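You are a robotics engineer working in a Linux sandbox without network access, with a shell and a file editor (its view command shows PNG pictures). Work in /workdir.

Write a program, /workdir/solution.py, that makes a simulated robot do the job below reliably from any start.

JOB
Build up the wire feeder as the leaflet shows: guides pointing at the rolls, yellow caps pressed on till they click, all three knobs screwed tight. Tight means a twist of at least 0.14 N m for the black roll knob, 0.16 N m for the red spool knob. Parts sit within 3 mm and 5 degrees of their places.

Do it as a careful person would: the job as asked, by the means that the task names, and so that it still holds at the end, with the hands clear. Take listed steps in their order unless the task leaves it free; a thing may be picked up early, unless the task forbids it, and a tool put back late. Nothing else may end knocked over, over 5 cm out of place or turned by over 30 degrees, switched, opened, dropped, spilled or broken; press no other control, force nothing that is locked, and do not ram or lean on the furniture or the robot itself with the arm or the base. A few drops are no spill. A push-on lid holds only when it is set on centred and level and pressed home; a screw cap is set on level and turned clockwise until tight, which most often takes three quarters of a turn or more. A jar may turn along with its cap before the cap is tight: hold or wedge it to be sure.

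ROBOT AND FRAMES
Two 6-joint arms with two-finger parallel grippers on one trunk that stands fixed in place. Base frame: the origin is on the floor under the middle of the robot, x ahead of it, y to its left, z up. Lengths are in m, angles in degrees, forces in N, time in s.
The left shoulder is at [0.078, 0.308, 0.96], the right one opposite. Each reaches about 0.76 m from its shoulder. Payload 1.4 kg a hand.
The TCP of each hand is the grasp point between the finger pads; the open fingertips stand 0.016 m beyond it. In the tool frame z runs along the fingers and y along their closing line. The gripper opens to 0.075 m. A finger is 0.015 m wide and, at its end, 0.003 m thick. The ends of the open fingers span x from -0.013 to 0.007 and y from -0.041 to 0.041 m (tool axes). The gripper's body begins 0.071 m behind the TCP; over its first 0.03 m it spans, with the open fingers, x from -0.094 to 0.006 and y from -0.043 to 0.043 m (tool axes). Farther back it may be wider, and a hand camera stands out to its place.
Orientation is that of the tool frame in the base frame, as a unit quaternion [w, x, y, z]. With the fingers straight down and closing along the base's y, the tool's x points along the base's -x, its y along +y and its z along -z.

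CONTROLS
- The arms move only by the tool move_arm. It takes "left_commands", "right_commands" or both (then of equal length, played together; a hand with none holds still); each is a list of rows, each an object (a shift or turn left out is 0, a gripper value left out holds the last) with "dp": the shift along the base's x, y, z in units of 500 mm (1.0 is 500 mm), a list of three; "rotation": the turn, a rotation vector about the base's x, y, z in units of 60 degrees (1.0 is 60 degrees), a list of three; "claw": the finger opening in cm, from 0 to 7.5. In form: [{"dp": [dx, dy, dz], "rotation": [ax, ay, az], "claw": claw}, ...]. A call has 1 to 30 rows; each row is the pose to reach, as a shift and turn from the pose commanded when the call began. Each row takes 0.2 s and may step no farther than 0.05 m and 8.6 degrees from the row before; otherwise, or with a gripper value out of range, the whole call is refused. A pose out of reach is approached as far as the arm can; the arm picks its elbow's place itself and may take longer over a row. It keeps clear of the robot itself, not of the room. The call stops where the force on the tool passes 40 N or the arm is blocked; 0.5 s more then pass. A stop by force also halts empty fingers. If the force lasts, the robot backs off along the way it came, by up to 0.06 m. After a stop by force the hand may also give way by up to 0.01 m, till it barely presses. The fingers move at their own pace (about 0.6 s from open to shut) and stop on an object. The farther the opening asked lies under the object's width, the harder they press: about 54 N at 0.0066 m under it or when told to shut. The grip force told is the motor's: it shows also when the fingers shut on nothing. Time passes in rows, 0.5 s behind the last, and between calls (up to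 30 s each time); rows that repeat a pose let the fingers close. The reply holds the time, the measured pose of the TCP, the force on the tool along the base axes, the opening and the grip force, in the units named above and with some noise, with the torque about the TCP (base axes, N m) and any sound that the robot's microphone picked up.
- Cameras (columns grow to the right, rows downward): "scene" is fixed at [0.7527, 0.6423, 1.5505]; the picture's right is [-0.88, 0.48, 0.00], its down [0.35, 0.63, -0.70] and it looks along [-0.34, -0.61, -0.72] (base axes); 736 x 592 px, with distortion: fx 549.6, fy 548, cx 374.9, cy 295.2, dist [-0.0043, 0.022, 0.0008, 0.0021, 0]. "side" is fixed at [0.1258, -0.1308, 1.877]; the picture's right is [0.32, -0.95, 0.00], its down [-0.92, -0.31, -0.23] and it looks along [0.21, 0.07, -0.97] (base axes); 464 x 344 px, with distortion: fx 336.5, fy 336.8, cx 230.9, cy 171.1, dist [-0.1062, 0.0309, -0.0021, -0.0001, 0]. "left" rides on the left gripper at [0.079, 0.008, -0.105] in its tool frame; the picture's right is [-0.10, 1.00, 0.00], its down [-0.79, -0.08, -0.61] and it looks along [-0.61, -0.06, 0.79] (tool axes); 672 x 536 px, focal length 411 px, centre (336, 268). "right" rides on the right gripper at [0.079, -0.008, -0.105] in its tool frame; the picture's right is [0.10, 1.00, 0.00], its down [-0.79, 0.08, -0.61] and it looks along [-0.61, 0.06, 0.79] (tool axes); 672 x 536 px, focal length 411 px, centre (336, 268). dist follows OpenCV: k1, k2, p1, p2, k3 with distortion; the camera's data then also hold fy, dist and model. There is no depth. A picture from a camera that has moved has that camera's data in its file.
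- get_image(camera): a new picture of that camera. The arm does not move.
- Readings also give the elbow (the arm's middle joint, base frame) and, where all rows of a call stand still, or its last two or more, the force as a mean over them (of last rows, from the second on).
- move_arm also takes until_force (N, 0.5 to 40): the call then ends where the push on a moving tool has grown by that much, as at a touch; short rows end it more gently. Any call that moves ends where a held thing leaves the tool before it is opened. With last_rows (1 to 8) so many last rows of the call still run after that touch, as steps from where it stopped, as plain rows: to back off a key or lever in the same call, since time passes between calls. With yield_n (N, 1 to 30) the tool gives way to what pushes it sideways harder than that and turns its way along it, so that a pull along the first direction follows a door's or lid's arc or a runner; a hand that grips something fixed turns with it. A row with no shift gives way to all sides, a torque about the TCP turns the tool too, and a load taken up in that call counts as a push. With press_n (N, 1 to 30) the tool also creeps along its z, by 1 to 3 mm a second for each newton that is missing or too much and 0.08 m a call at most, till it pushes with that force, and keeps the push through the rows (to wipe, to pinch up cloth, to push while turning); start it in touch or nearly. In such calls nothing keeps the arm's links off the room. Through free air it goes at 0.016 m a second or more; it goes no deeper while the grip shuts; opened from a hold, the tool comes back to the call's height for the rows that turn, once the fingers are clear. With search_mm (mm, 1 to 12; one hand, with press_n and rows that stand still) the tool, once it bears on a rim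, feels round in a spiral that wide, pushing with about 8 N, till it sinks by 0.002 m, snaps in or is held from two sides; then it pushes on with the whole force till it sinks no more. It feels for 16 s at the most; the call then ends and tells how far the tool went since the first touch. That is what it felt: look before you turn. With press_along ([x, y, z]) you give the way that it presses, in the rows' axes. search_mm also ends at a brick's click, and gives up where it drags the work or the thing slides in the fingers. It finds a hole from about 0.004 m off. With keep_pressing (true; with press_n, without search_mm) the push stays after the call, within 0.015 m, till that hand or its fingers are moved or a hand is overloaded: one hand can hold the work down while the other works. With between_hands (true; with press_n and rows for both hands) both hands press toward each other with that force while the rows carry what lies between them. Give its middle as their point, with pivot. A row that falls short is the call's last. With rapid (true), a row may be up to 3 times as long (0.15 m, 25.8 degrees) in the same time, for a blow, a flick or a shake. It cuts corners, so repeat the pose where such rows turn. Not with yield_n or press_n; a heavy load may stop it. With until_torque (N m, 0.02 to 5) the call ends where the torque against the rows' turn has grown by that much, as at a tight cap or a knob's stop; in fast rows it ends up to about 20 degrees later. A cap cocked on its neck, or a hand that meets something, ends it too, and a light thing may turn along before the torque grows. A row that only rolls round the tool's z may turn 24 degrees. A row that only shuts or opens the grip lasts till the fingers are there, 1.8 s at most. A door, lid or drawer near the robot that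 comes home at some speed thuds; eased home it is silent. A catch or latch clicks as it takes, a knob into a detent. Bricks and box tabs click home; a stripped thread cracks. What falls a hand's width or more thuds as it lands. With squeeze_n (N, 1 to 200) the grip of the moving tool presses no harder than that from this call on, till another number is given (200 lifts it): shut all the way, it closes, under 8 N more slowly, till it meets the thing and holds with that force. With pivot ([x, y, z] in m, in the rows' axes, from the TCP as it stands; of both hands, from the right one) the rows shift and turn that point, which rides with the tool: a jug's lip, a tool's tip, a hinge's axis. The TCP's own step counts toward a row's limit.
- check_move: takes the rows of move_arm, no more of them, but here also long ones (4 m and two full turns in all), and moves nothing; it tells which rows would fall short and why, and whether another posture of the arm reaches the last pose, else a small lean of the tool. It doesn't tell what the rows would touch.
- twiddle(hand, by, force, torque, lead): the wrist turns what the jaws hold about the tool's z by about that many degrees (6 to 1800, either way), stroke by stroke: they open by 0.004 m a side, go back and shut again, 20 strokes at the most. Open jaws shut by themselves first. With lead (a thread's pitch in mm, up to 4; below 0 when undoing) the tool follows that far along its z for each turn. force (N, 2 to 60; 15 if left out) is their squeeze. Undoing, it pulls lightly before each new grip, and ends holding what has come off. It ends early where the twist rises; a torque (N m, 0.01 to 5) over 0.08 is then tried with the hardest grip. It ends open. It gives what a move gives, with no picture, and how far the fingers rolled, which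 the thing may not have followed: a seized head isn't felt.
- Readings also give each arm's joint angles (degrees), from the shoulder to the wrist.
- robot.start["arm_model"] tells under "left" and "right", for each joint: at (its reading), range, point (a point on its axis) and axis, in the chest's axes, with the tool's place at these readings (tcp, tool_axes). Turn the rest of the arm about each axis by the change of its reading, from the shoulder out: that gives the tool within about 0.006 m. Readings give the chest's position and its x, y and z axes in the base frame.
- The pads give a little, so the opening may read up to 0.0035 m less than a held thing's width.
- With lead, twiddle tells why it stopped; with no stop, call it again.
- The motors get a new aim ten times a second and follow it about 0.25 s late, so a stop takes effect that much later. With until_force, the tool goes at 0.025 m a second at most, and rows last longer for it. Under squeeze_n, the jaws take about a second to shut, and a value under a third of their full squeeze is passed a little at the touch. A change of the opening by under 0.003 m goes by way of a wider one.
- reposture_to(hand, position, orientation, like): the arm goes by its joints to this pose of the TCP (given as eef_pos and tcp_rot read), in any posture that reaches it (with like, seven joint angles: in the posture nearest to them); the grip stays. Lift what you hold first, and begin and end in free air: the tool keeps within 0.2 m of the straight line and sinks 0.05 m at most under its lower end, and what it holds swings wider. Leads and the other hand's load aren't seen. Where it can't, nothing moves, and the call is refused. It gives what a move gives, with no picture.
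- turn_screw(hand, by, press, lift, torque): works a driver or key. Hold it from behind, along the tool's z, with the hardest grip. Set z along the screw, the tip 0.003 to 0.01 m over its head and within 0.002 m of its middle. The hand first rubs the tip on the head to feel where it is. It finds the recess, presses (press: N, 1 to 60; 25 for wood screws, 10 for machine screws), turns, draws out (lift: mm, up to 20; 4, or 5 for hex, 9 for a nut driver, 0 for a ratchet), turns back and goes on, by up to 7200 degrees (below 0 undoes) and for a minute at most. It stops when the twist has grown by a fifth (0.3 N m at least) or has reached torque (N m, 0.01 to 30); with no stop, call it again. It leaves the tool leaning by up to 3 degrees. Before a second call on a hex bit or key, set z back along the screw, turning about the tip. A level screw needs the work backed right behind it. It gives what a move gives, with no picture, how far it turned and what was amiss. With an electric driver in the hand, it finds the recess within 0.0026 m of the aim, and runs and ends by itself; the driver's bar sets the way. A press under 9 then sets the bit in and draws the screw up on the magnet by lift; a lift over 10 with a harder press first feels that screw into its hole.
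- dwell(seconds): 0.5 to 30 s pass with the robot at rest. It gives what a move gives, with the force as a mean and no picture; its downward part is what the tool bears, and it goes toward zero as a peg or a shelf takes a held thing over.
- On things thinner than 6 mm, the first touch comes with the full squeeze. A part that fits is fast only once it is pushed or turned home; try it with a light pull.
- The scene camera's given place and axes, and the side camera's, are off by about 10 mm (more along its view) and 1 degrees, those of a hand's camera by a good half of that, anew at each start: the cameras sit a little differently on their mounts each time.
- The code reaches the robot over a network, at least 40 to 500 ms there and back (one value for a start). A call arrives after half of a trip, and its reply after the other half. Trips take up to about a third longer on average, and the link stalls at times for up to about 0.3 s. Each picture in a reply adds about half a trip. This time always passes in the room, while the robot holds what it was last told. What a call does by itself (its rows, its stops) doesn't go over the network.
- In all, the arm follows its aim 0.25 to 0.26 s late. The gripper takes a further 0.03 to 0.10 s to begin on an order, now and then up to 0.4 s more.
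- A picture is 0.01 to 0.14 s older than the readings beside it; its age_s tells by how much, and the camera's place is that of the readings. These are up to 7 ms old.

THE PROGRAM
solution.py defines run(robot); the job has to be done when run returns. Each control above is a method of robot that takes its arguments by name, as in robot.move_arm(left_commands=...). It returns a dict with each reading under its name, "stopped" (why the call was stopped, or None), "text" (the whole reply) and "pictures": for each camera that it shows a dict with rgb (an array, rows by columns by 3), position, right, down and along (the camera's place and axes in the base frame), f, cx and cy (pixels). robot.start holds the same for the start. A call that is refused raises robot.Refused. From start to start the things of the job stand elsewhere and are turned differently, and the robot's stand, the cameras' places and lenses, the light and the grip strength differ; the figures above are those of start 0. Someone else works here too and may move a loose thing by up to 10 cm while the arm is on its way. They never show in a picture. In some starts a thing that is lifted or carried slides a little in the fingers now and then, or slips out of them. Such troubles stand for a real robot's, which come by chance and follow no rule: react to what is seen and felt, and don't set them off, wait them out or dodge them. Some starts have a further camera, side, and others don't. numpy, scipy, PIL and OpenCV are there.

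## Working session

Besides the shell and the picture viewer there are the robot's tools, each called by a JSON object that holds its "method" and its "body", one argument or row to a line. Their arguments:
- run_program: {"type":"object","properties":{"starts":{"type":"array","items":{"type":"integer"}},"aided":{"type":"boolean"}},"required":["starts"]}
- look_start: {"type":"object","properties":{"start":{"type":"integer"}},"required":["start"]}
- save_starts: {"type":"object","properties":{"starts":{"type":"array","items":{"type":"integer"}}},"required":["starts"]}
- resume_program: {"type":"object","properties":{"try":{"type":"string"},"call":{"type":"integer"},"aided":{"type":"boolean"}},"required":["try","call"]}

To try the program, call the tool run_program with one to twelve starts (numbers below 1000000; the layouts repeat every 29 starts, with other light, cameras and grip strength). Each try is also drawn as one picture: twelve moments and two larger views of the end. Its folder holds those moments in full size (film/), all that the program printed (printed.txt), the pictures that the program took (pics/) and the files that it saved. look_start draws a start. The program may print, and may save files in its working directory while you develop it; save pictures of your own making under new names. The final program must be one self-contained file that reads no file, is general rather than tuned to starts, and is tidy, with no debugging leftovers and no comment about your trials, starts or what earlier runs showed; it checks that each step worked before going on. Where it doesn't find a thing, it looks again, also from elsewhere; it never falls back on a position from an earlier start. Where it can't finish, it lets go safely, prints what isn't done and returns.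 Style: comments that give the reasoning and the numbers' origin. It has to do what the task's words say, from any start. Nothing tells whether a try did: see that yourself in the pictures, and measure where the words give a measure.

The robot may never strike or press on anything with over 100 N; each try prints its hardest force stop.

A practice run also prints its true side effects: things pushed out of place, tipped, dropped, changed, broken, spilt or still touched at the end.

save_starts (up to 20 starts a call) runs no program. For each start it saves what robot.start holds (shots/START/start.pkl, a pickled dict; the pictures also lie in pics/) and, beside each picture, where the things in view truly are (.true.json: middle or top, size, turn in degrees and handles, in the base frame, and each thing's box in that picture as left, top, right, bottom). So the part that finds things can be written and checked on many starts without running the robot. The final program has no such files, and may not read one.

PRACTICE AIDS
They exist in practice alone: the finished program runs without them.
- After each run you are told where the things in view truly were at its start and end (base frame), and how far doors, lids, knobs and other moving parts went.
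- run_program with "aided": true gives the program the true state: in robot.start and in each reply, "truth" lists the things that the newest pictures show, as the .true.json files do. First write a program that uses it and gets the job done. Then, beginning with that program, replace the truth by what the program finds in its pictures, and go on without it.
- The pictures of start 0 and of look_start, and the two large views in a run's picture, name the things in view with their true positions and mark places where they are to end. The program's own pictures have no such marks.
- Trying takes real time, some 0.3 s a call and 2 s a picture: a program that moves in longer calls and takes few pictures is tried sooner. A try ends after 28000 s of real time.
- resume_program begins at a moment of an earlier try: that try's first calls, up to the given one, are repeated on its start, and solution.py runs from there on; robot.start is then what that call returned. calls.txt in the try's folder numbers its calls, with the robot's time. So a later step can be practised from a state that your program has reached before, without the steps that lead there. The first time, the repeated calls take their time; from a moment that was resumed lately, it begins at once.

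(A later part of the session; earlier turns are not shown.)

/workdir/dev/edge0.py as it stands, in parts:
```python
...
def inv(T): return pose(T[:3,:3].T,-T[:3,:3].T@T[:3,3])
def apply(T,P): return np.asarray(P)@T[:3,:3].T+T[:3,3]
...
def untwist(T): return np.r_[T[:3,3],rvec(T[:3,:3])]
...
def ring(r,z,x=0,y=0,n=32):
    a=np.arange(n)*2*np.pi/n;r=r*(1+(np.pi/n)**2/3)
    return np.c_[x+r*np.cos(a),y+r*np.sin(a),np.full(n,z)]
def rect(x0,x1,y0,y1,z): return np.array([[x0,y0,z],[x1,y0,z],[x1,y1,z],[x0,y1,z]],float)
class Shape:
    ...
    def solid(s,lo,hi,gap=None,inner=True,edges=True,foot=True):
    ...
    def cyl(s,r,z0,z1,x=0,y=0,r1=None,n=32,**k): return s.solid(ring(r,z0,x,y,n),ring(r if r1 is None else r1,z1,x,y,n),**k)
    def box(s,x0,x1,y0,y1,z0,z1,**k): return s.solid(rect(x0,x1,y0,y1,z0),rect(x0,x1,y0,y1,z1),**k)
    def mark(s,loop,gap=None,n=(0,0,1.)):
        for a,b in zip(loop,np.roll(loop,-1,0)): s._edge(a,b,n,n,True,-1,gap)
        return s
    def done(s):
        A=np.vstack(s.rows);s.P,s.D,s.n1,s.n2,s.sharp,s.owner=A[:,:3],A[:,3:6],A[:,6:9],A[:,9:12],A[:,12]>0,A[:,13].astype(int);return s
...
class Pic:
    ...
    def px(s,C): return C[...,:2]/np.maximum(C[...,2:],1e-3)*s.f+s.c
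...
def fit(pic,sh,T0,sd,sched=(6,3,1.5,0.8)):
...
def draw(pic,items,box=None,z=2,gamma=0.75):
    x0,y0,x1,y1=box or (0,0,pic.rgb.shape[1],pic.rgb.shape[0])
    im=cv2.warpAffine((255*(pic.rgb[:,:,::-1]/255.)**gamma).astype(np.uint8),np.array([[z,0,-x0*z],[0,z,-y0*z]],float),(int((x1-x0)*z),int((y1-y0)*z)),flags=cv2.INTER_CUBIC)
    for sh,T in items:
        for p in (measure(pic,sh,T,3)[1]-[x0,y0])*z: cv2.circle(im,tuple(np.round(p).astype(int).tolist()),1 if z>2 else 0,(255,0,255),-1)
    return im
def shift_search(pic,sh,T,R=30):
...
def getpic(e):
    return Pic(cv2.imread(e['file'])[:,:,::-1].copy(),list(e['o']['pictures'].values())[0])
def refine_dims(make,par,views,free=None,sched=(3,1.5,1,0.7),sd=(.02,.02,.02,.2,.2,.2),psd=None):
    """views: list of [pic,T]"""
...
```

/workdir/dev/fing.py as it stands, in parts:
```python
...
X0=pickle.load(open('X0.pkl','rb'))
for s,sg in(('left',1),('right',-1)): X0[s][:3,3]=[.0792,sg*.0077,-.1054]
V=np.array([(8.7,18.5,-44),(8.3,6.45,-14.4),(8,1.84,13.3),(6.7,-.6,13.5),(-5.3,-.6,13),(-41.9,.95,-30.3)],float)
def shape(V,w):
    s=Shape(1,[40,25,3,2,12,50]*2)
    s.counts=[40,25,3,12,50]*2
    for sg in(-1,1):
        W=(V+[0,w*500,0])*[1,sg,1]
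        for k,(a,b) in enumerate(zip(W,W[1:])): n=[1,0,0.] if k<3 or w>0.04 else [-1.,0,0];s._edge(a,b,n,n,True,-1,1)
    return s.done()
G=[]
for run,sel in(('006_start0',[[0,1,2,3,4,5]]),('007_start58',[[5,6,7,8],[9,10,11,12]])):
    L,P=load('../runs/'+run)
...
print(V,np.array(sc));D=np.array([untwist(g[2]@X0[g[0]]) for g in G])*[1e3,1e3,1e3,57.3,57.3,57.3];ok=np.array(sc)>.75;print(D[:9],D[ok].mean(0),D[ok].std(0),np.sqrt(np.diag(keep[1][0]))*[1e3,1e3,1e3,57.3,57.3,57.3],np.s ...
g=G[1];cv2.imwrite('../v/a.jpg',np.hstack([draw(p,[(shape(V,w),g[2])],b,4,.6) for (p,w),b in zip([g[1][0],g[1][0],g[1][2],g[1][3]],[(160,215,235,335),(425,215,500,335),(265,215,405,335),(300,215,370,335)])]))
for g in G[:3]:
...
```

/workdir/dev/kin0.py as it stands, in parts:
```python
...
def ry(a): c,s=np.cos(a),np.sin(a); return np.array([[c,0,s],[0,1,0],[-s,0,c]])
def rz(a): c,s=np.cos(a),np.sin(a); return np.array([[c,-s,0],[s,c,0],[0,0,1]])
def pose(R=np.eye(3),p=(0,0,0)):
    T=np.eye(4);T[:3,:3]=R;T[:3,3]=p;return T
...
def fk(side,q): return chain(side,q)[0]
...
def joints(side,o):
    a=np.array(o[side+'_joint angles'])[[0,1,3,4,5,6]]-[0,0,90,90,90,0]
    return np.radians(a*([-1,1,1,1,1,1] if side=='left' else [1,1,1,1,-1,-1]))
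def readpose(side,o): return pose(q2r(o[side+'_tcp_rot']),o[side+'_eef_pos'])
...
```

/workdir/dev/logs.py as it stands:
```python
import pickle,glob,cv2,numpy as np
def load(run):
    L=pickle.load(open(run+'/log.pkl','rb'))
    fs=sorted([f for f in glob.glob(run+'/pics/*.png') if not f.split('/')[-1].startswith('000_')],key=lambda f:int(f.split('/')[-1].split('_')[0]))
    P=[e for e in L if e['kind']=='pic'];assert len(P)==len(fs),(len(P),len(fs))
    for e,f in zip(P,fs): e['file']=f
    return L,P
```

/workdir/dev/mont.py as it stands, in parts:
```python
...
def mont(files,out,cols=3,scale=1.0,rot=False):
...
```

View /workdir/v/a.jpg

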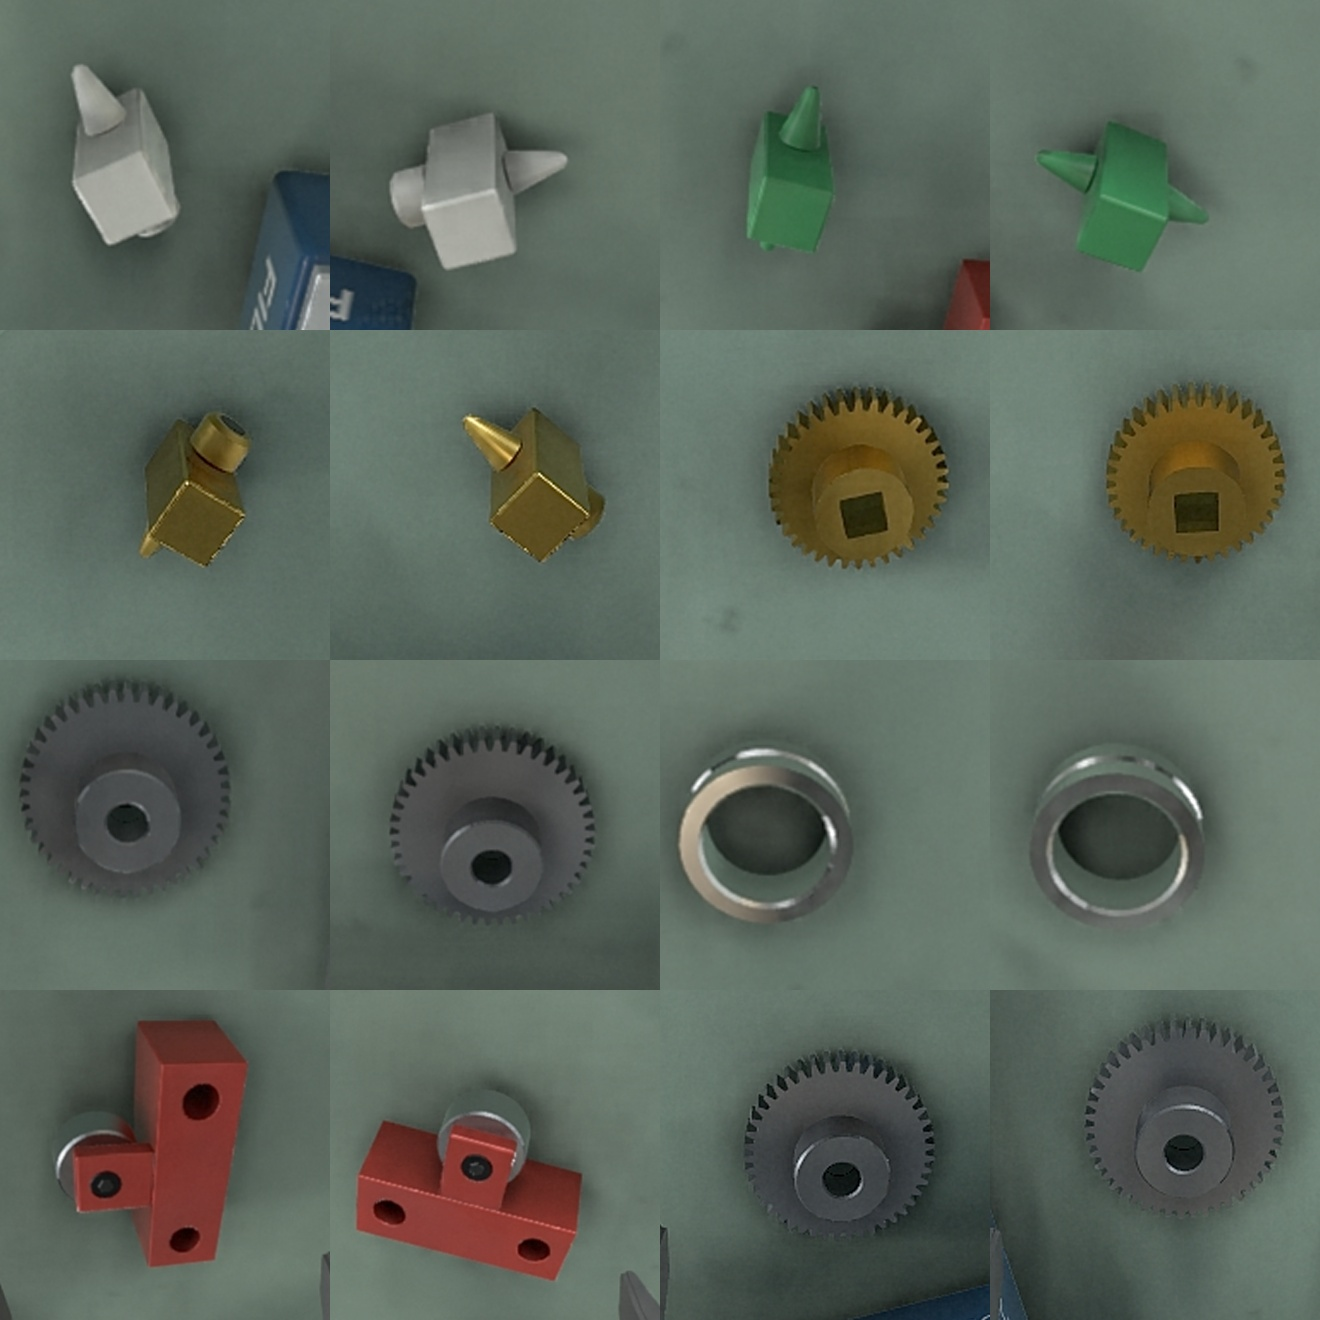

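View /workdir/v/b.jpg

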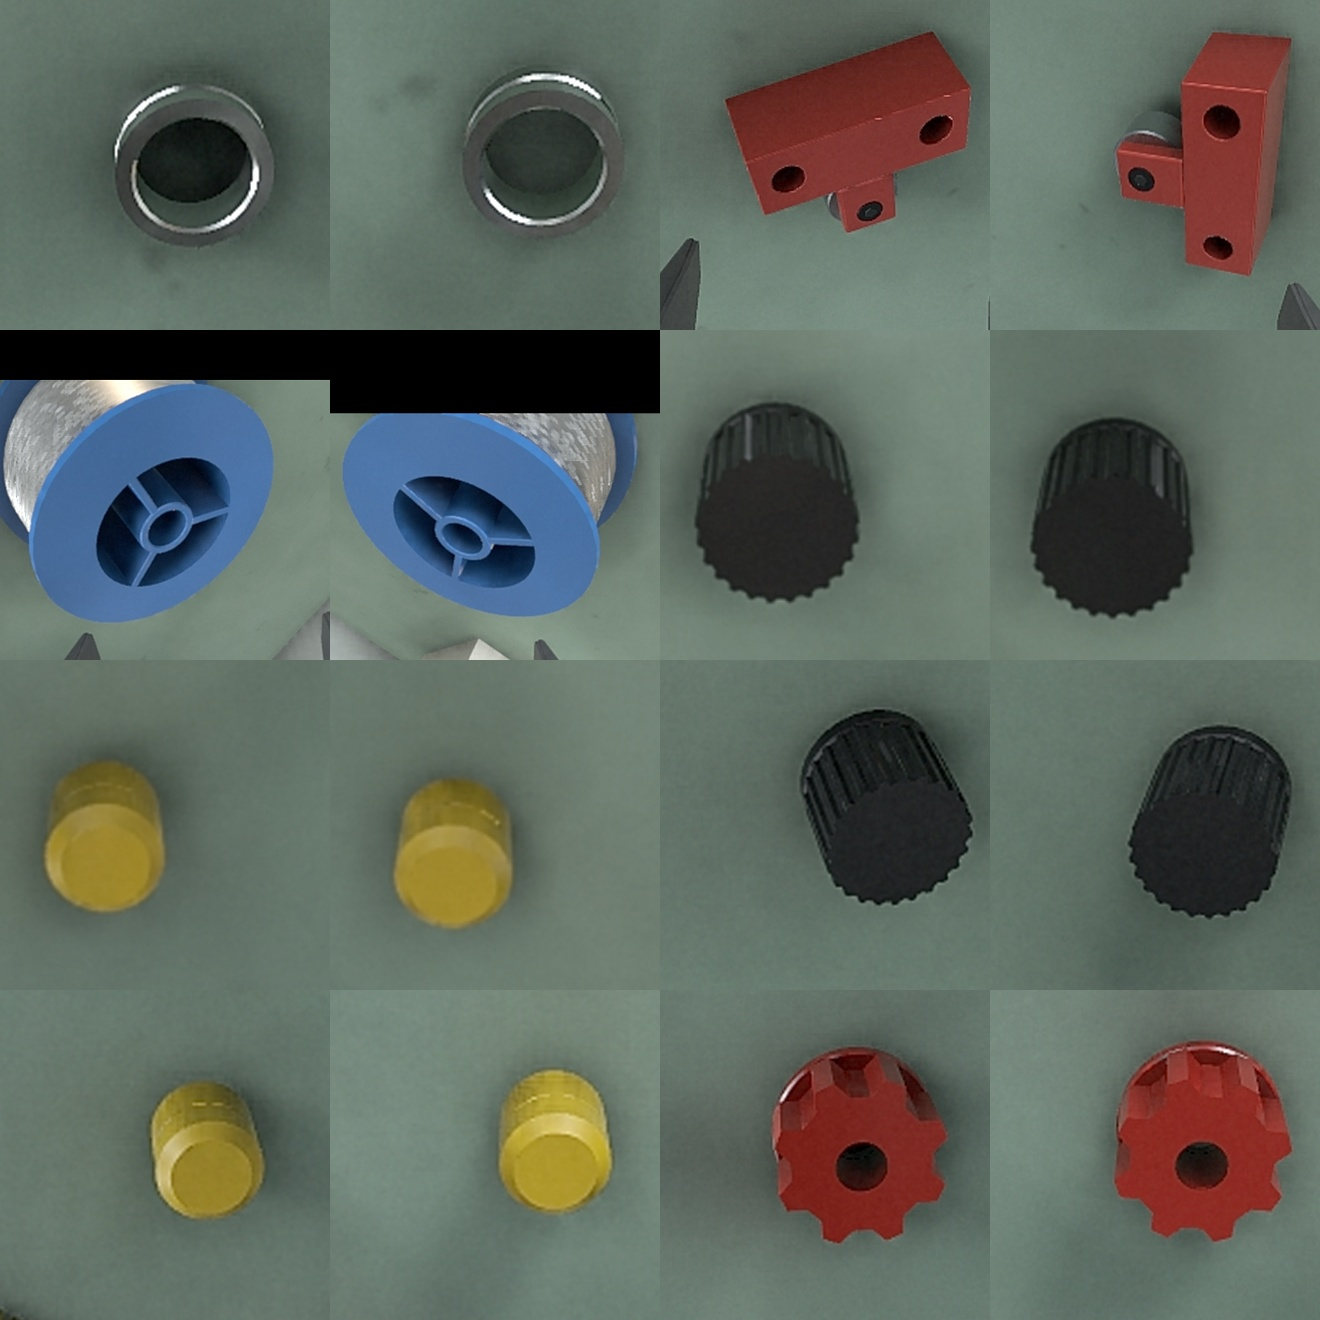

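```bash
cd /workdir/dev; cat > parts1.py <<'E'
from edge0 import *; from logs import *; from mont import mont
import json,sys
np.set_printoptions(precision=2,suppress=True,linewidth=200)
L,P=load('../runs/006_start0')
th=json.load(open('../shots/0/pics/000_scene.true.json'))['things']
def xcyl(s,r0,r1,x0,x1,z,n=16,**k):
    M=ry(np.pi/2*np.sign(x1-x0))
    return s.solid(ring(r0,0,n=n)@M.T+[x0,0,z],ring(r1,0,n=n)@M.T+[x1,0,z],**k)
def guide(p,c):
    s=Shape(1,c).box(-p['a'],p['a'],-p['a'],p['a'],0,32);xcyl(s,p['r0'],p['r1'],7,p['l'],p['h']);xcyl(s,p['rb'],p['rb'],-7,-p['lb'],p['h']);return s.done()
def green(p,c):
    s=Shape(1,c).box(-p['a'],p['a'],-p['a'],p['a'],0,32);xcyl(s,p['r0'],p['r1'],7,p['l'],p['h']);xcyl(s,p['r0'],p['r1'],-7,-p['l'],p['h']);return s.done()
def pinion(p,c): return Shape(1,c).cyl(p['R'],0,p['h']).cyl(p['r'],p['h'],p['H']).mark(rect(-p['q'],p['q'],-p['q'],p['q'],p['H']),.5).done()
def gear(p,c): return Shape(1,c).cyl(p['R'],0,p['h']).cyl(p['r'],p['h'],p['H']).mark(ring(p['q'],p['H'])).done()
def roll(p,c): return Shape(1,c).cyl(15,0,p['H']).mark(ring(p['q'],p['H'])).done()
def arm(p,c):
    s=Shape(1,c).box(-29,29,-p['b'],p['b2'],0,p['H']).box(-p['t'],p['t'],-p['tl'],-p['b'],p['t0'],p['t1']).cyl(p['rr'],p['r0'],p['r1'],0,-p['ry'])
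    return s.mark(ring(p['q'],p['H'],-p['d'],0)).mark(ring(p['q2'],p['H'],p['d'],0)).mark(ring(p['rs'],p['t1']+.5,0,-p['ry'])).done()
def spool(p,c):
    s=Shape(1.5,c).cyl(50,0,p['f'],n=48).cyl(p['w'],p['f'],p['H']-p['f'],n=48).cyl(50,p['H']-p['f'],p['H'],n=48)
    return s.mark(ring(p['c'],p['H'])).mark(ring(p['to'],p['Ht'])).mark(ring(p['ti'],p['Ht'])).done()
def knob(p,c): return Shape(1,c).cyl(13,0,p['h'],inner=False).cyl(p['r'],p['h'],p['H']).done()
def cap(p,c): return Shape(1,c).cyl(8,0,p['h']).cyl(8,p['h'],p['H'],r1=p['r'],foot=False).done()
def red(p,c):
    s=Shape(1,c).cyl(18,0,p['h']).cyl(p['r'],p['h'],p['H'],edges=False).mark(ring(p['q'],p['H']))
    W=np.array([[p['r'],-p['w0']],[p['R'],-p['w1']],[p['R'],p['w1']],[p['r'],p['w0']]])
    loop=np.vstack([np.c_[W,[p['H']]*4]@rz(k*np.pi/4).T for k in range(8)])
    for k in range(8): s.solid(loop[4*k:4*k+4]*[1,1,0]+[0,0,p['h']],loop[4*k:4*k+4],edges=False)
    return s.mark(loop).done()
M={'white':(guide,dict(a=7,r0=4,r1=1.5,l=21,h=14,rb=5.5,lb=13),360),'green':(green,dict(a=7,r0=4,r1=1.5,l=19,h=14),180),
'pinion':(pinion,dict(R=17.5,h=8,r=9,H=20,q=4.1),90),'gear':(gear,dict(R=21.5,h=8,r=10,H=19.5,q=4.3),1),'feed roll':(roll,dict(H=12,q=11.5),1),
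'arm':(arm,dict(b=9,b2=9,H=24,t=7,tl=27,t0=20,t1=24,rr=12,r0=10,r1=18,ry=22,q=4.3,q2=4.3,d=20,rs=3.3),360),'wire spool':(spool,dict(f=3,w=44,H=45,c=26,to=10,ti=8.3,Ht=45),1),
'black':(knob,dict(h=2,r=12.5,H=22),1),'cap':(cap,dict(h=15,H=17,r=6),1),'red spool':(red,dict(h=3,r=14.5,R=17.8,w0=4,w1=2,H=20,q=5),45)}
def search(pic,sh,T,R=40):
    T=shift_search(pic,sh,T,R);return fit(pic,sh,T,[.01]*3+[.04,.04,.1],(3,1.5,.8))
ims=[];out={}
for key,(make,par,sym) in M.items():
    V=[];sh=make(par,None)
    for k,e in enumerate(P[42:]):
        t=th[k//2]
        if not(key in t['name'] or key=='white' and 'outlet' in t['name']):continue
        pic=getpic(e);best=None
        for y in np.arange(0,sym,10):
            r=search(pic,sh,inv(pic.T)@pose(rz(np.radians(y)),t['centre'][:2]+[.74]))
            if best is None or r[2]>best[2]:best=r
        V.append([pic,best[0]]);W=pic.T@best[0];print(t['name'],t['yaw'],np.degrees(np.arctan2(W[1,0],W[0,0])).round(),(W[:3,3]-t['centre'])*1000)
    refine_dims(make,par,V,[k for k in par if k not in {'pinion':['H'],'gear':['H']}.get(key,[])],(3,2,2,1.5,1.5,1,1,.7,.7,.7))
    sh=make(par,None);out[key]=(par,[v[1] for v in V])
    for pic,T in V[-2:]:
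        uv=pic.px(apply(T,sh.P));c=(uv.max(0)+uv.min(0))/2;r=np.ptp(uv,axis=0).max()/2+6
        ims.append(cv2.resize(draw(pic,[(sh,T)],(c[0]-r,c[1]-r,c[0]+r,c[1]+r),300/(2*r)),(300,300)))
pickle.dump(out,open('parts1.pkl','wb'))
mont(ims,'../v/a.jpg',5)
E
time python parts1.py
```

```text
white inlet guide 122.0 125.0 [ -8.92  -0.12 -14.5 ]
white inlet guide 122.0 125.0 [  3.71  -3.94 -12.04]
brass outlet guide 112.0 -73.0 [  6.09   1.77 -29.35]
brass outlet guide 112.0 -71.0 [ -7.35   5.88 -27.19]
[0.82 0.82 0.72 0.76] {'a': 6.13, 'r0': 3.97, 'r1': 0.95, 'l': 17.18, 'h': 14.45, 'rb': 4.85, 'lb': 13.37}
green middle guide -80.0 102.0 [ -6.16  -7.36 -17.13]
green middle guide -80.0 103.0 [  7.13  -3.18 -11.89]
[0.77 0.74] {'a': 6.19, 'r0': 3.92, 'r1': 1.09, 'l': 17.25, 'h': 14.07}
brass pinion 37.0 32.0 [ 4.6   4.78 -4.36]
brass pinion 37.0 34.0 [-7.84  4.55 -2.85]
[0.61 0.61] {'R': 15.65, 'h': 1.45, 'r': 7.55, 'H': 20.0, 'q': 3.23}
grey drive gear -81.0 -1.0 [-8.1   6.05  1.51]
grey drive gear -81.0 1.0 [-2.73 -0.96  5.89]
grey drive gear -148.0 2.0 [ 1.09  2.79 -6.15]
grey drive gear -148.0 -1.0 [-7.8  -5.7  -4.72]
[0.55 0.54 0.53 0.54] {'R': 28.03, 'h': 1.21, 'r': 12.14, 'H': 19.5, 'q': 4.79}
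steel feed roll 143.0 -2.0 [-8.22 -7.56 -3.92]
steel feed roll 143.0 -2.0 [ 4.73 -5.1  -1.46]
steel feed roll 107.0 2.0 [  7.41   0.23 -15.1 ]
steel feed roll 107.0 -1.0 [ -5.73   8.13 -13.81]
[0.8  0.78 0.87 0.66] {'H': 7.02, 'q': 11.77}
red pressure arm -70.0 -67.0 [-0.9   4.84 -6.86]
red pressure arm -70.0 -66.0 [14.97  2.5  -6.24]
red pressure arm 53.0 48.0 [  1.51  10.39 -17.36]
red pressure arm 53.0 57.0 [-13.7   10.58 -17.46]
[0.83 0.89 0.83 0.85] {'b': 10.04, 'b2': 9.99, 'H': 24.43, 't': 8.07, 'tl': 29.27, 't0': 24.29, 't1': 24.31, 'rr': 11.04, 'r0': 9.1, 'r1': 18.28, 'ry': 22.01, 'q': 4.37, 'q2': 4.32, 'd': 20.13, 'rs': 3.86}
blue wire spool -89.0 -0.0 [ -8.32  -6.55 -27.57]
blue wire spool -89.0 -2.0 [  1.01  -4.39 -19.94]
[0.93 0.94] {'f': 3.11, 'w': 43.92, 'H': 44.88, 'c': 28.85, 'to': 11.23, 'ti': 8.24, 'Ht': 44.56}
black roll knob -84.0 1.0 [-7.02 -5.21 -3.6 ]
black roll knob -84.0 2.0 [ 5.58 -4.07 -1.03]
black roll knob -34.0 4.0 [ 10.86   2.49 -16.11]
black roll knob -34.0 0.0 [ -2.72   9.08 -15.45]
[0.8  0.78 0.76 0.81] {'h': 0.19, 'r': 13.07, 'H': 21.74}
yellow pivot cap -141.0 -1.0 [-7.27 -5.12 -3.03]
yellow pivot cap -141.0 -0.0 [ 5.18 -3.1  -1.65]
yellow pivot cap -5.0 1.0 [  6.58   0.65 -15.26]
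yellow pivot cap -5.0 1.0 [ -5.43   7.24 -13.49]
[0.88 0.91 0.91 0.92] {'h': 13.49, 'H': 16.33, 'r': 6.14}
red spool knob 103.0 9.0 [  6.39   1.62 -17.9 ]
red spool knob 103.0 10.0 [ -6.43   7.27 -15.6 ]
[0.88 0.87] {'h': -0.01, 'r': 14.25, 'R': 18.09, 'w0': 3.68, 'w1': 2.02, 'H': 16.52, 'q': 5.3}
real	0m16.827s
user	0m16.478s
sys	0m0.353s
```

View /workdir/v/a.jpg

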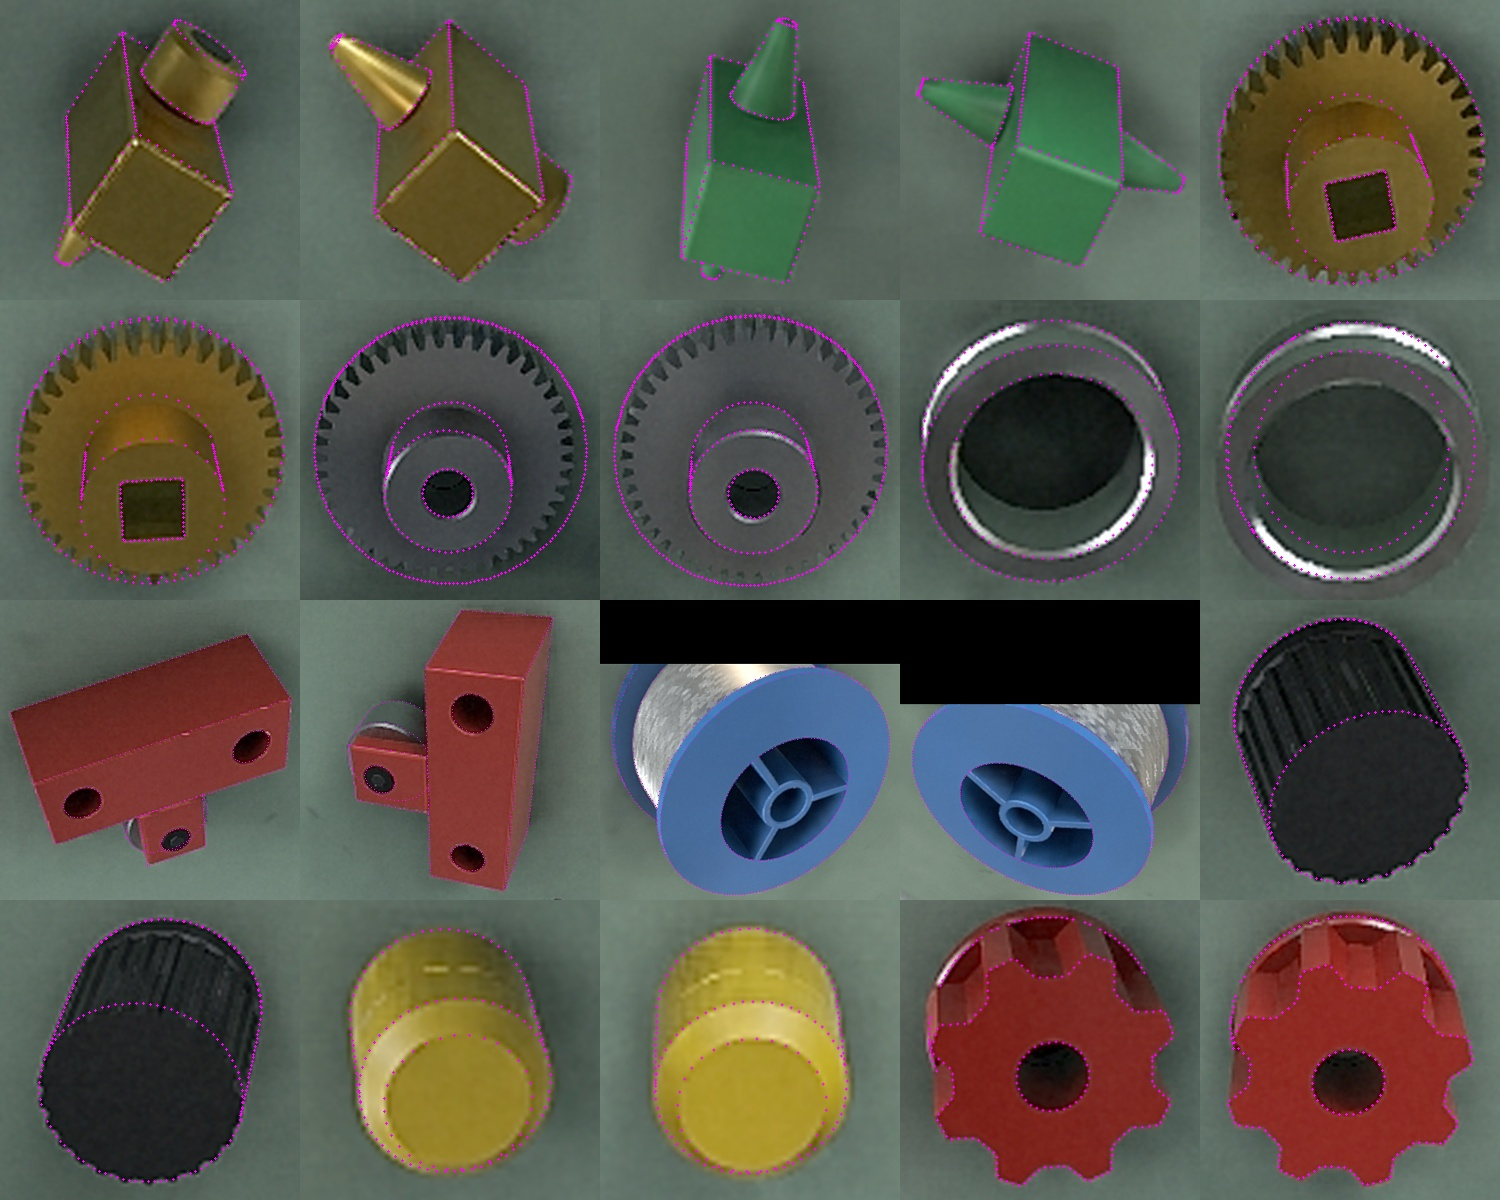

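```bash
cd /workdir/dev; sed -e 's/\[\[5,6,7,8\],\[9,10,11,12\]\]/[[5,6,7],[9,10,11]]/; s/g\[1\]\[2\],g\[1\]\[3\]\]/g[1][2]]/' fing.py > fing2.py; python fing2.py; cat > t.py <<'E'
from edge0 import *
np.set_printoptions(precision=2,suppress=True,linewidth=200)
for side in('left','right'):
    D=[];X=[];Y=[]
    for i in range(29):
        s=pickle.load(open(f'../shots/{i}/start.pkl','rb'));p=s['pictures'][side];T=fk(side,joints(side,s));M=readpose(side,s)
        C=pose(np.array([p['right'],p['down'],p['along']]).T,p['position'])
        D.append(untwist(inv(T)@M)*1000);X.append((inv(M)@C)[:3,3]*1000);Y.append(np.array(s['chest position'])*1000)
    print(side,np.mean(D,0),np.std(D,0),np.mean(X,0),np.std(X,0),np.mean(Y,0),np.std(Y,0))
print(np.array(D)[:,:3].T,np.array(X).T)
print({k:v for k,v in p.items() if k!='rgb'})
E
python t.py
```

```text
[[  6.72  20.24 -43.32]
 [  6.5    7.57 -12.43]
 [  6.33   2.7   15.37]
 [  5.44   0.03  15.34]
 [ -6.72  -0.31  12.86]
 [-43.72   1.64 -28.67]] [0.95 0.96 0.92 0.96 0.92 0.93 0.92 0.9  0.88 0.97 0.96 0.96 0.96 0.96 0.9  0.93 0.95 0.92 0.95 0.89 0.93 0.9  0.95 0.92 0.9  0.92 0.93 0.95 0.94 0.98 0.92 0.91 0.95 0.97 0.94 0.95 0.93 0.48 0.95
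 0.95 0.91 0.9  0.97 0.93 0.91 0.96 0.91 0.94 0.93 0.95 0.91 0.96 0.93 0.91 0.96 0.97 0.94 0.95 0.91 0.87 0.92]
[[  3.67  -3.45   5.03  -0.6    0.45  -0.07]
 [ -2.64   2.32  -3.73  -0.6    0.74  -0.95]
 [  2.13  -2.93  -7.08  -0.21   0.    -0.14]
 [ -4.06   5.35  -5.16  -0.2   -0.5   -0.36]
 [  3.86  -3.26   5.13  -0.46   0.4   -0.02]
 [  2.66   0.51 -13.     0.26  -0.03   0.3 ]
 [  2.66   2.77  -4.29  -0.04   0.13   0.11]
 [  0.     2.92 -12.13   0.13  -0.46  -0.15]
 [ -1.08   6.77   4.62  -0.28   0.29   0.65]]
[-0.04  0.04  0.02 -0.01 -0.02 -0.08]
[2.9  4.09 5.75 0.32 0.33 0.33]
[0.11 0.1  0.07 0.05 0.05 0.03]
[0.36 0.13 0.08 0.07 0.15 0.06]
0.075 0.96 [-0.02  0.02  0.01]
0.0 0.89 [-10.31   1.59  13.55]
0.03 0.97 [-0.13  0.02  0.26]
0.0747 0.91 [ 0.03 -0.    0.05]
0.0 0.81 [-10.93   1.77  14.42]
0.03 0.95 [ 0.07 -0.02 -0.11]
0.0749 0.97 [-0.02  0.    0.02]
0.0499 0.94 [ 0.05 -0.   -0.11]
0.025 0.96 [ 0.14 -0.02 -0.25]
0.0749 0.95 [-0.01 -0.01  0.04]
0.0499 0.95 [ 0.02  0.01 -0.09]
0.025 0.92 [ 0.11  0.01 -0.23]
left [ 0.02  0.09 -0.   -0.13  0.08 -0.11] [0.24 0.17 0.23 0.94 1.14 0.88] [  79.24    7.74 -103.7 ] [0.44 0.25 0.31] [ -0.02   0.   960.  ] [0.08 0.09 0.11]
right [-0.08  0.04 -0.01  0.24 -0.09  0.19] [0.2  0.23 0.22 0.92 1.16 1.  ] [  79.22   -7.72 -105.45] [0.41 0.28 0.29] [ -0.02   0.   960.  ] [0.08 0.09 0.11]
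[[-0.1   0.04 -0.14 -0.36 -0.07  0.23 -0.04  0.08  0.    0.19 -0.05 -0.06  0.07 -0.58  0.01 -0.32 -0.34 -0.3   0.03  0.08 -0.15  0.41 -0.03  0.03 -0.22 -0.18 -0.16 -0.06 -0.25]
 [ 0.1   0.31  0.16  0.29 -0.06  0.16 -0.32  0.16  0.12  0.15 -0.06 -0.09  0.13 -0.16 -0.02  0.68  0.31  0.16 -0.51 -0.01 -0.24  0.08 -0.24  0.28  0.2  -0.09 -0.03 -0.24 -0.04]
 [-0.1  -0.19 -0.11  0.22 -0.03  0.02  0.13  0.02 -0.41  0.16 -0.15 -0.2   0.11 -0.27  0.2   0.05 -0.03 -0.07  0.25 -0.28 -0.18  0.01  0.32  0.48 -0.44 -0.26  0.17  0.25 -0.02]] [[  79.41   79.22   79.56   78.85   79.26   80.13   79.18   79.44   78.61   79.45   79.4    79.05   79.28   79.8    79.22   79.43   78.95   79.16   78.93   79.3    79.14   78.79   77.78   79.59
    79.46   79.29   78.94   79.19   79.46]
 [  -7.59   -7.31   -7.63   -7.39   -8.08   -7.97   -7.15   -7.52   -7.57   -8.12   -8.06   -7.83   -7.61   -7.5    -7.99   -7.95   -7.35   -7.85   -7.14   -7.92   -7.8    -7.59   -8.06   -7.67
    -7.96   -7.47   -7.86   -8.13   -7.68]
 [-105.73 -105.72 -105.51 -105.51 -105.59 -104.91 -105.49 -105.82 -105.37 -105.65 -105.47 -105.49 -105.43 -105.58 -105.4  -105.12 -105.38 -105.24 -105.82 -105.42 -105.52 -105.72 -104.28 -105.49
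  -105.37 -105.36 -105.56 -105.63 -105.54]]
{'position': array([ 0.23, -0.38,  1.11]), 'right': array([-0.09,  1.  , -0.  ]), 'down': array([0.8 , 0.07, 0.6 ]), 'along': array([ 0.59,  0.05, -0.8 ]), 'f': 411.0, 'cx': 336.0, 'cy': 268.0, 'age_s': 0.047}
```

View /workdir/v/a.jpg

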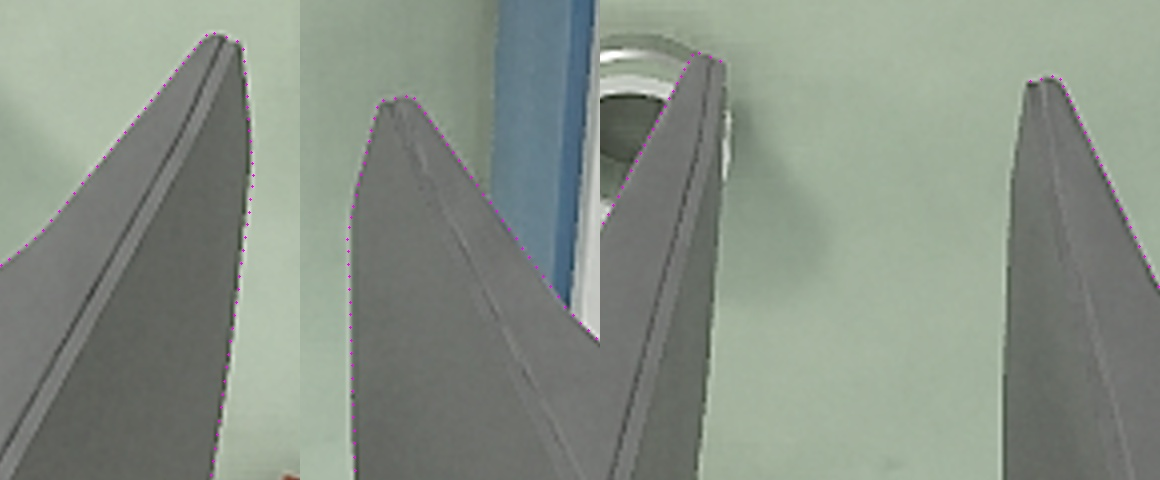

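```bash
cd /workdir/dev; sed -i 's/X0\[s\]\[:3,3\]=\[.0792,sg\*.0077,-.1054\]/X0[s][:3,3]=[.0792,sg*.0077,-.1054 if sg<0 else -.1037]/; s/\[\[0,1,2,3,4,5\]\]/[[0,2],[3,5]]/' fing2.py; grep -n "006_start0" fing2.py; python - <<'E'
from logs import *
L,P=load('../runs/006_start0')
for e in P[:7]:print(e['side'],e['tag'],e['last'][e['side']+'_gripper_width'])
print(L[3]['o']['text']);print(L[3]['o'].keys())
import pickle
s=pickle.load(open('../shots/0/start.pkl','rb'));print(s.keys());print({k:v for k,v in s['pictures']['scene'].items() if k!='rgb'})
for i in range(29):
    s=pickle.load(open(f'../shots/{i}/start.pkl','rb'));print(i,[(c,p['rgb'].shape[:2],p.get('model'),round(p['f'])) for c,p in s['pictures'].items() if c[0]=='s'],s['left_eef_pos'],s['right_eef_pos'],s['left_gripper_width'])
E
python fing2.py 2>&1 | head -7
```

```text
14:for run,sel in(('006_start0',[[0,2],[3,5]]),('007_start58',[[5,6,7],[9,10,11]])):
right plate 0.075
right plate 0.0
right plate 0.03
right plate 0.0747
right plate 0.0
right plate 0.03
right plate 0.075
taken
dict_keys(['stopped', 'text', 'taken', 'truth', 'pictures'])
dict_keys(['stopped', 'text', 't', 'left_eef_pos', 'left_tcp_rot', 'left_wrist_force', 'left_torque', 'left_gripper_width', 'left_gripper_force', 'left_joint angles', 'left_elbow', 'right_eef_pos', 'right_tcp_rot', 'right_wrist_force', 'right_torque', 'right_gripper_width', 'right_gripper_force', 'right_joint angles', 'right_elbow', 'chest position', 'chest axes', 'pictures', 'arm_model'])
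{'position': array([0.7527, 0.6423, 1.5505]), 'right': array([-0.8755,  0.4833,  0.    ]), 'down': array([ 0.3471,  0.6288, -0.6958]), 'along': array([-0.3363, -0.6092, -0.7182]), 'f': 549.6, 'cx': 374.9, 'cy': 295.2, 'fy': 548.0, 'dist': array([-0.0043,  0.022 ,  0.0008,  0.0021,  0.    ]), 'model': 'radial', 'age_s': 0.052}
0 [('scene', (592, 736), 'radial', 550), ('side', (344, 464), 'radial', 336)] [0.2893, 0.4164, 0.9985] [0.2792, -0.1825, 1.0234] 0.075
1 [('scene', (592, 736), 'radial', 590), ('side', (344, 464), 'radial', 367)] [0.2595, 0.0886, 1.0004] [0.2904, -0.163, 0.9996] 0.0749
2 [('scene', (592, 736), 'radial', 540), ('side', (344, 464), 'radial', 317)] [0.2993, 0.1468, 0.9994] [0.3007, -0.1417, 0.9989] 0.0751
3 [('scene', (592, 736), 'radial', 787), ('side', (344, 464), 'radial', 356)] [0.2965, 0.4026, 0.9978] [0.2153, -0.5131, 1.0281] 0.0751
4 [('scene', (592, 736), 'radial', 545), ('side', (344, 464), 'radial', 420)] [0.2673, 0.4516, 0.9956] [0.2551, -0.4694, 0.9975] 0.075
5 [('scene', (592, 736), 'radial', 652), ('side', (344, 464), 'radial', 332)] [0.2881, 0.4266, 0.9949] [0.2923, -0.1581, 0.9993] 0.075
6 [('scene', (592, 736), 'radial', 644), ('side', (344, 464), 'radial', 420)] [0.3382, 0.3056, 0.9994] [0.27, 0.0043, 1.0002] 0.075
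7 [('scene', (592, 736), 'radial', 632), ('side', (344, 464), 'radial', 420)] [0.2627, 0.0781, 1.0002] [0.3165, -0.2355, 0.9992] 0.075
8 [('scene', (592, 736), 'radial', 548), ('side', (344, 464), 'radial', 420)] [0.3048, 0.1284, 1.0008] [0.2944, -0.1588, 0.9991] 0.075
9 [('scene', (592, 736), 'radial', 567), ('side', (344, 464), 'radial', 364)] [0.2585, 0.0917, 0.9991] [0.2531, -0.4767, 0.9969] 0.075
10 [('scene', (592, 736), 'radial', 737), ('side', (344, 464), 'radial', 294)] [0.2545, 0.3788, 0.9983] [0.398, -0.3052, 0.8832] 0.0751
11 [('scene', (592, 736), 'radial', 534), ('side', (344, 464), 'radial', 305)] [0.3298, 0.2219, 0.9992] [0.2613, -0.0876, 0.9986] 0.075
12 [('scene', (592, 736), 'radial', 787), ('side', (344, 464), 'radial', 320)] [0.2814, 0.4328, 0.9947] [0.3221, -0.2277, 0.9989] 0.075
13 [('scene', (592, 736), 'radial', 678), ('side', (344, 464), 'radial', 327)] [0.2714, 0.4456, 0.9972] [0.2902, -0.1679, 0.9992] 0.075
14 [('scene', (592, 736), 'radial', 600), ('side', (344, 464), 'radial', 420)] [0.2883, 0.1676, 0.9995] [0.2714, -0.4574, 0.996] 0.0749
15 [('scene', (592, 736), 'radial', 543), ('side', (344, 464), 'radial', 338)] [0.2519, 0.4723, 1.0224] [0.2684, -0.4481, 0.9959] 0.075
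16 [('scene', (592, 736), 'radial', 787), ('side', (344, 464), 'radial', 420)] [0.2775, 0.4377, 0.9979] [0.279, -0.1805, 0.9995] 0.075
17 [('scene', (592, 736), 'radial', 626), ('side', (344, 464), 'radial', 386)] [0.2661, 0.049, 1.0009] [0.2937, -0.1609, 0.9991] 0.075
18 [('scene', (592, 736), 'radial', 550), ('side', (344, 464), 'radial', 420)] [0.3046, 0.1317, 0.9995] [0.3002, -0.1449, 1.0251] 0.075
19 [('scene', (592, 736), 'radial', 599), ('side', (344, 464), 'radial', 377)] [0.2901, 0.1689, 0.998] [0.2877, -0.4185, 0.9959] 0.0749
20 [('scene', (592, 736), 'radial', 607), ('side', (344, 464), 'radial', 337)] [0.2734, 0.4437, 0.9971] [0.2508, -0.4813, 0.996] 0.075
21 [('scene', (592, 736), 'radial', 533), ('side', (344, 464), 'radial', 420)] [0.2611, 0.0854, 1.0003] [0.2575, -0.0884, 0.9989] 0.075
22 [('scene', (592, 736), 'radial', 591), ('side', (344, 464), 'radial', 420)] [0.3469, 0.2433, 0.9991] [0.2651, -0.0539, 0.9994] 0.075
23 [('scene', (592, 736), 'radial', 538), ('side', (344, 464), 'radial', 367)] [0.2917, 0.414, 0.9967] [0.3236, -0.226, 0.9986] 0.075
24 [('scene', (592, 736), 'radial', 682), ('side', (344, 464), 'radial', 335)] [0.2813, 0.4334, 0.9957] [0.2996, -0.1444, 0.9993] 0.075
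25 [('scene', (592, 736), 'radial', 575), ('side', (344, 464), 'radial', 338)] [0.2669, 0.0602, 1.0003] [0.2325, -0.4956, 0.9978] 0.0751
26 [('scene', (592, 736), 'radial', 564), ('side', (344, 464), 'radial', 351)] [0.3098, 0.1169, 1.0001] [0.3188, -0.2329, 0.9991] 0.075
27 [('scene', (592, 736), 'radial', 491), ('side', (344, 464), 'radial', 420)] [0.2909, 0.4226, 0.9975] [0.2889, -0.1619, 0.9985] 0.075
28 [('scene', (592, 736), 'radial', 596), ('side', (344, 464), 'radial', 419)] [0.2978, 0.298, 0.9992] [0.3103, -0.3708, 0.998] 0.0751
[[  6.72  20.59 -43.17]
 [  6.47   7.58 -11.4 ]
 [  6.3    2.71  16.41]
 [  5.38   0.05  16.42]
 [ -6.78  -0.3   13.87]
 [-44.3    1.69 -28.23]] [0.97 0.94 0.96 0.9  0.96 0.92 0.93 0.91 0.91 0.87 0.97 0.96 0.96 0.96 0.96 0.88 0.93 0.96 0.93 0.95 0.89 0.94 0.91 0.95 0.91 0.91 0.91 0.93 0.96 0.95 0.98 0.91 0.91 0.95 0.97 0.94 0.95 0.92 0.87
 0.95 0.95 0.91 0.89 0.97 0.93 0.91 0.96 0.92 0.95 0.93 0.95 0.92 0.94 0.94 0.89 0.96 0.96 0.93 0.96 0.91 0.88 0.92]
```

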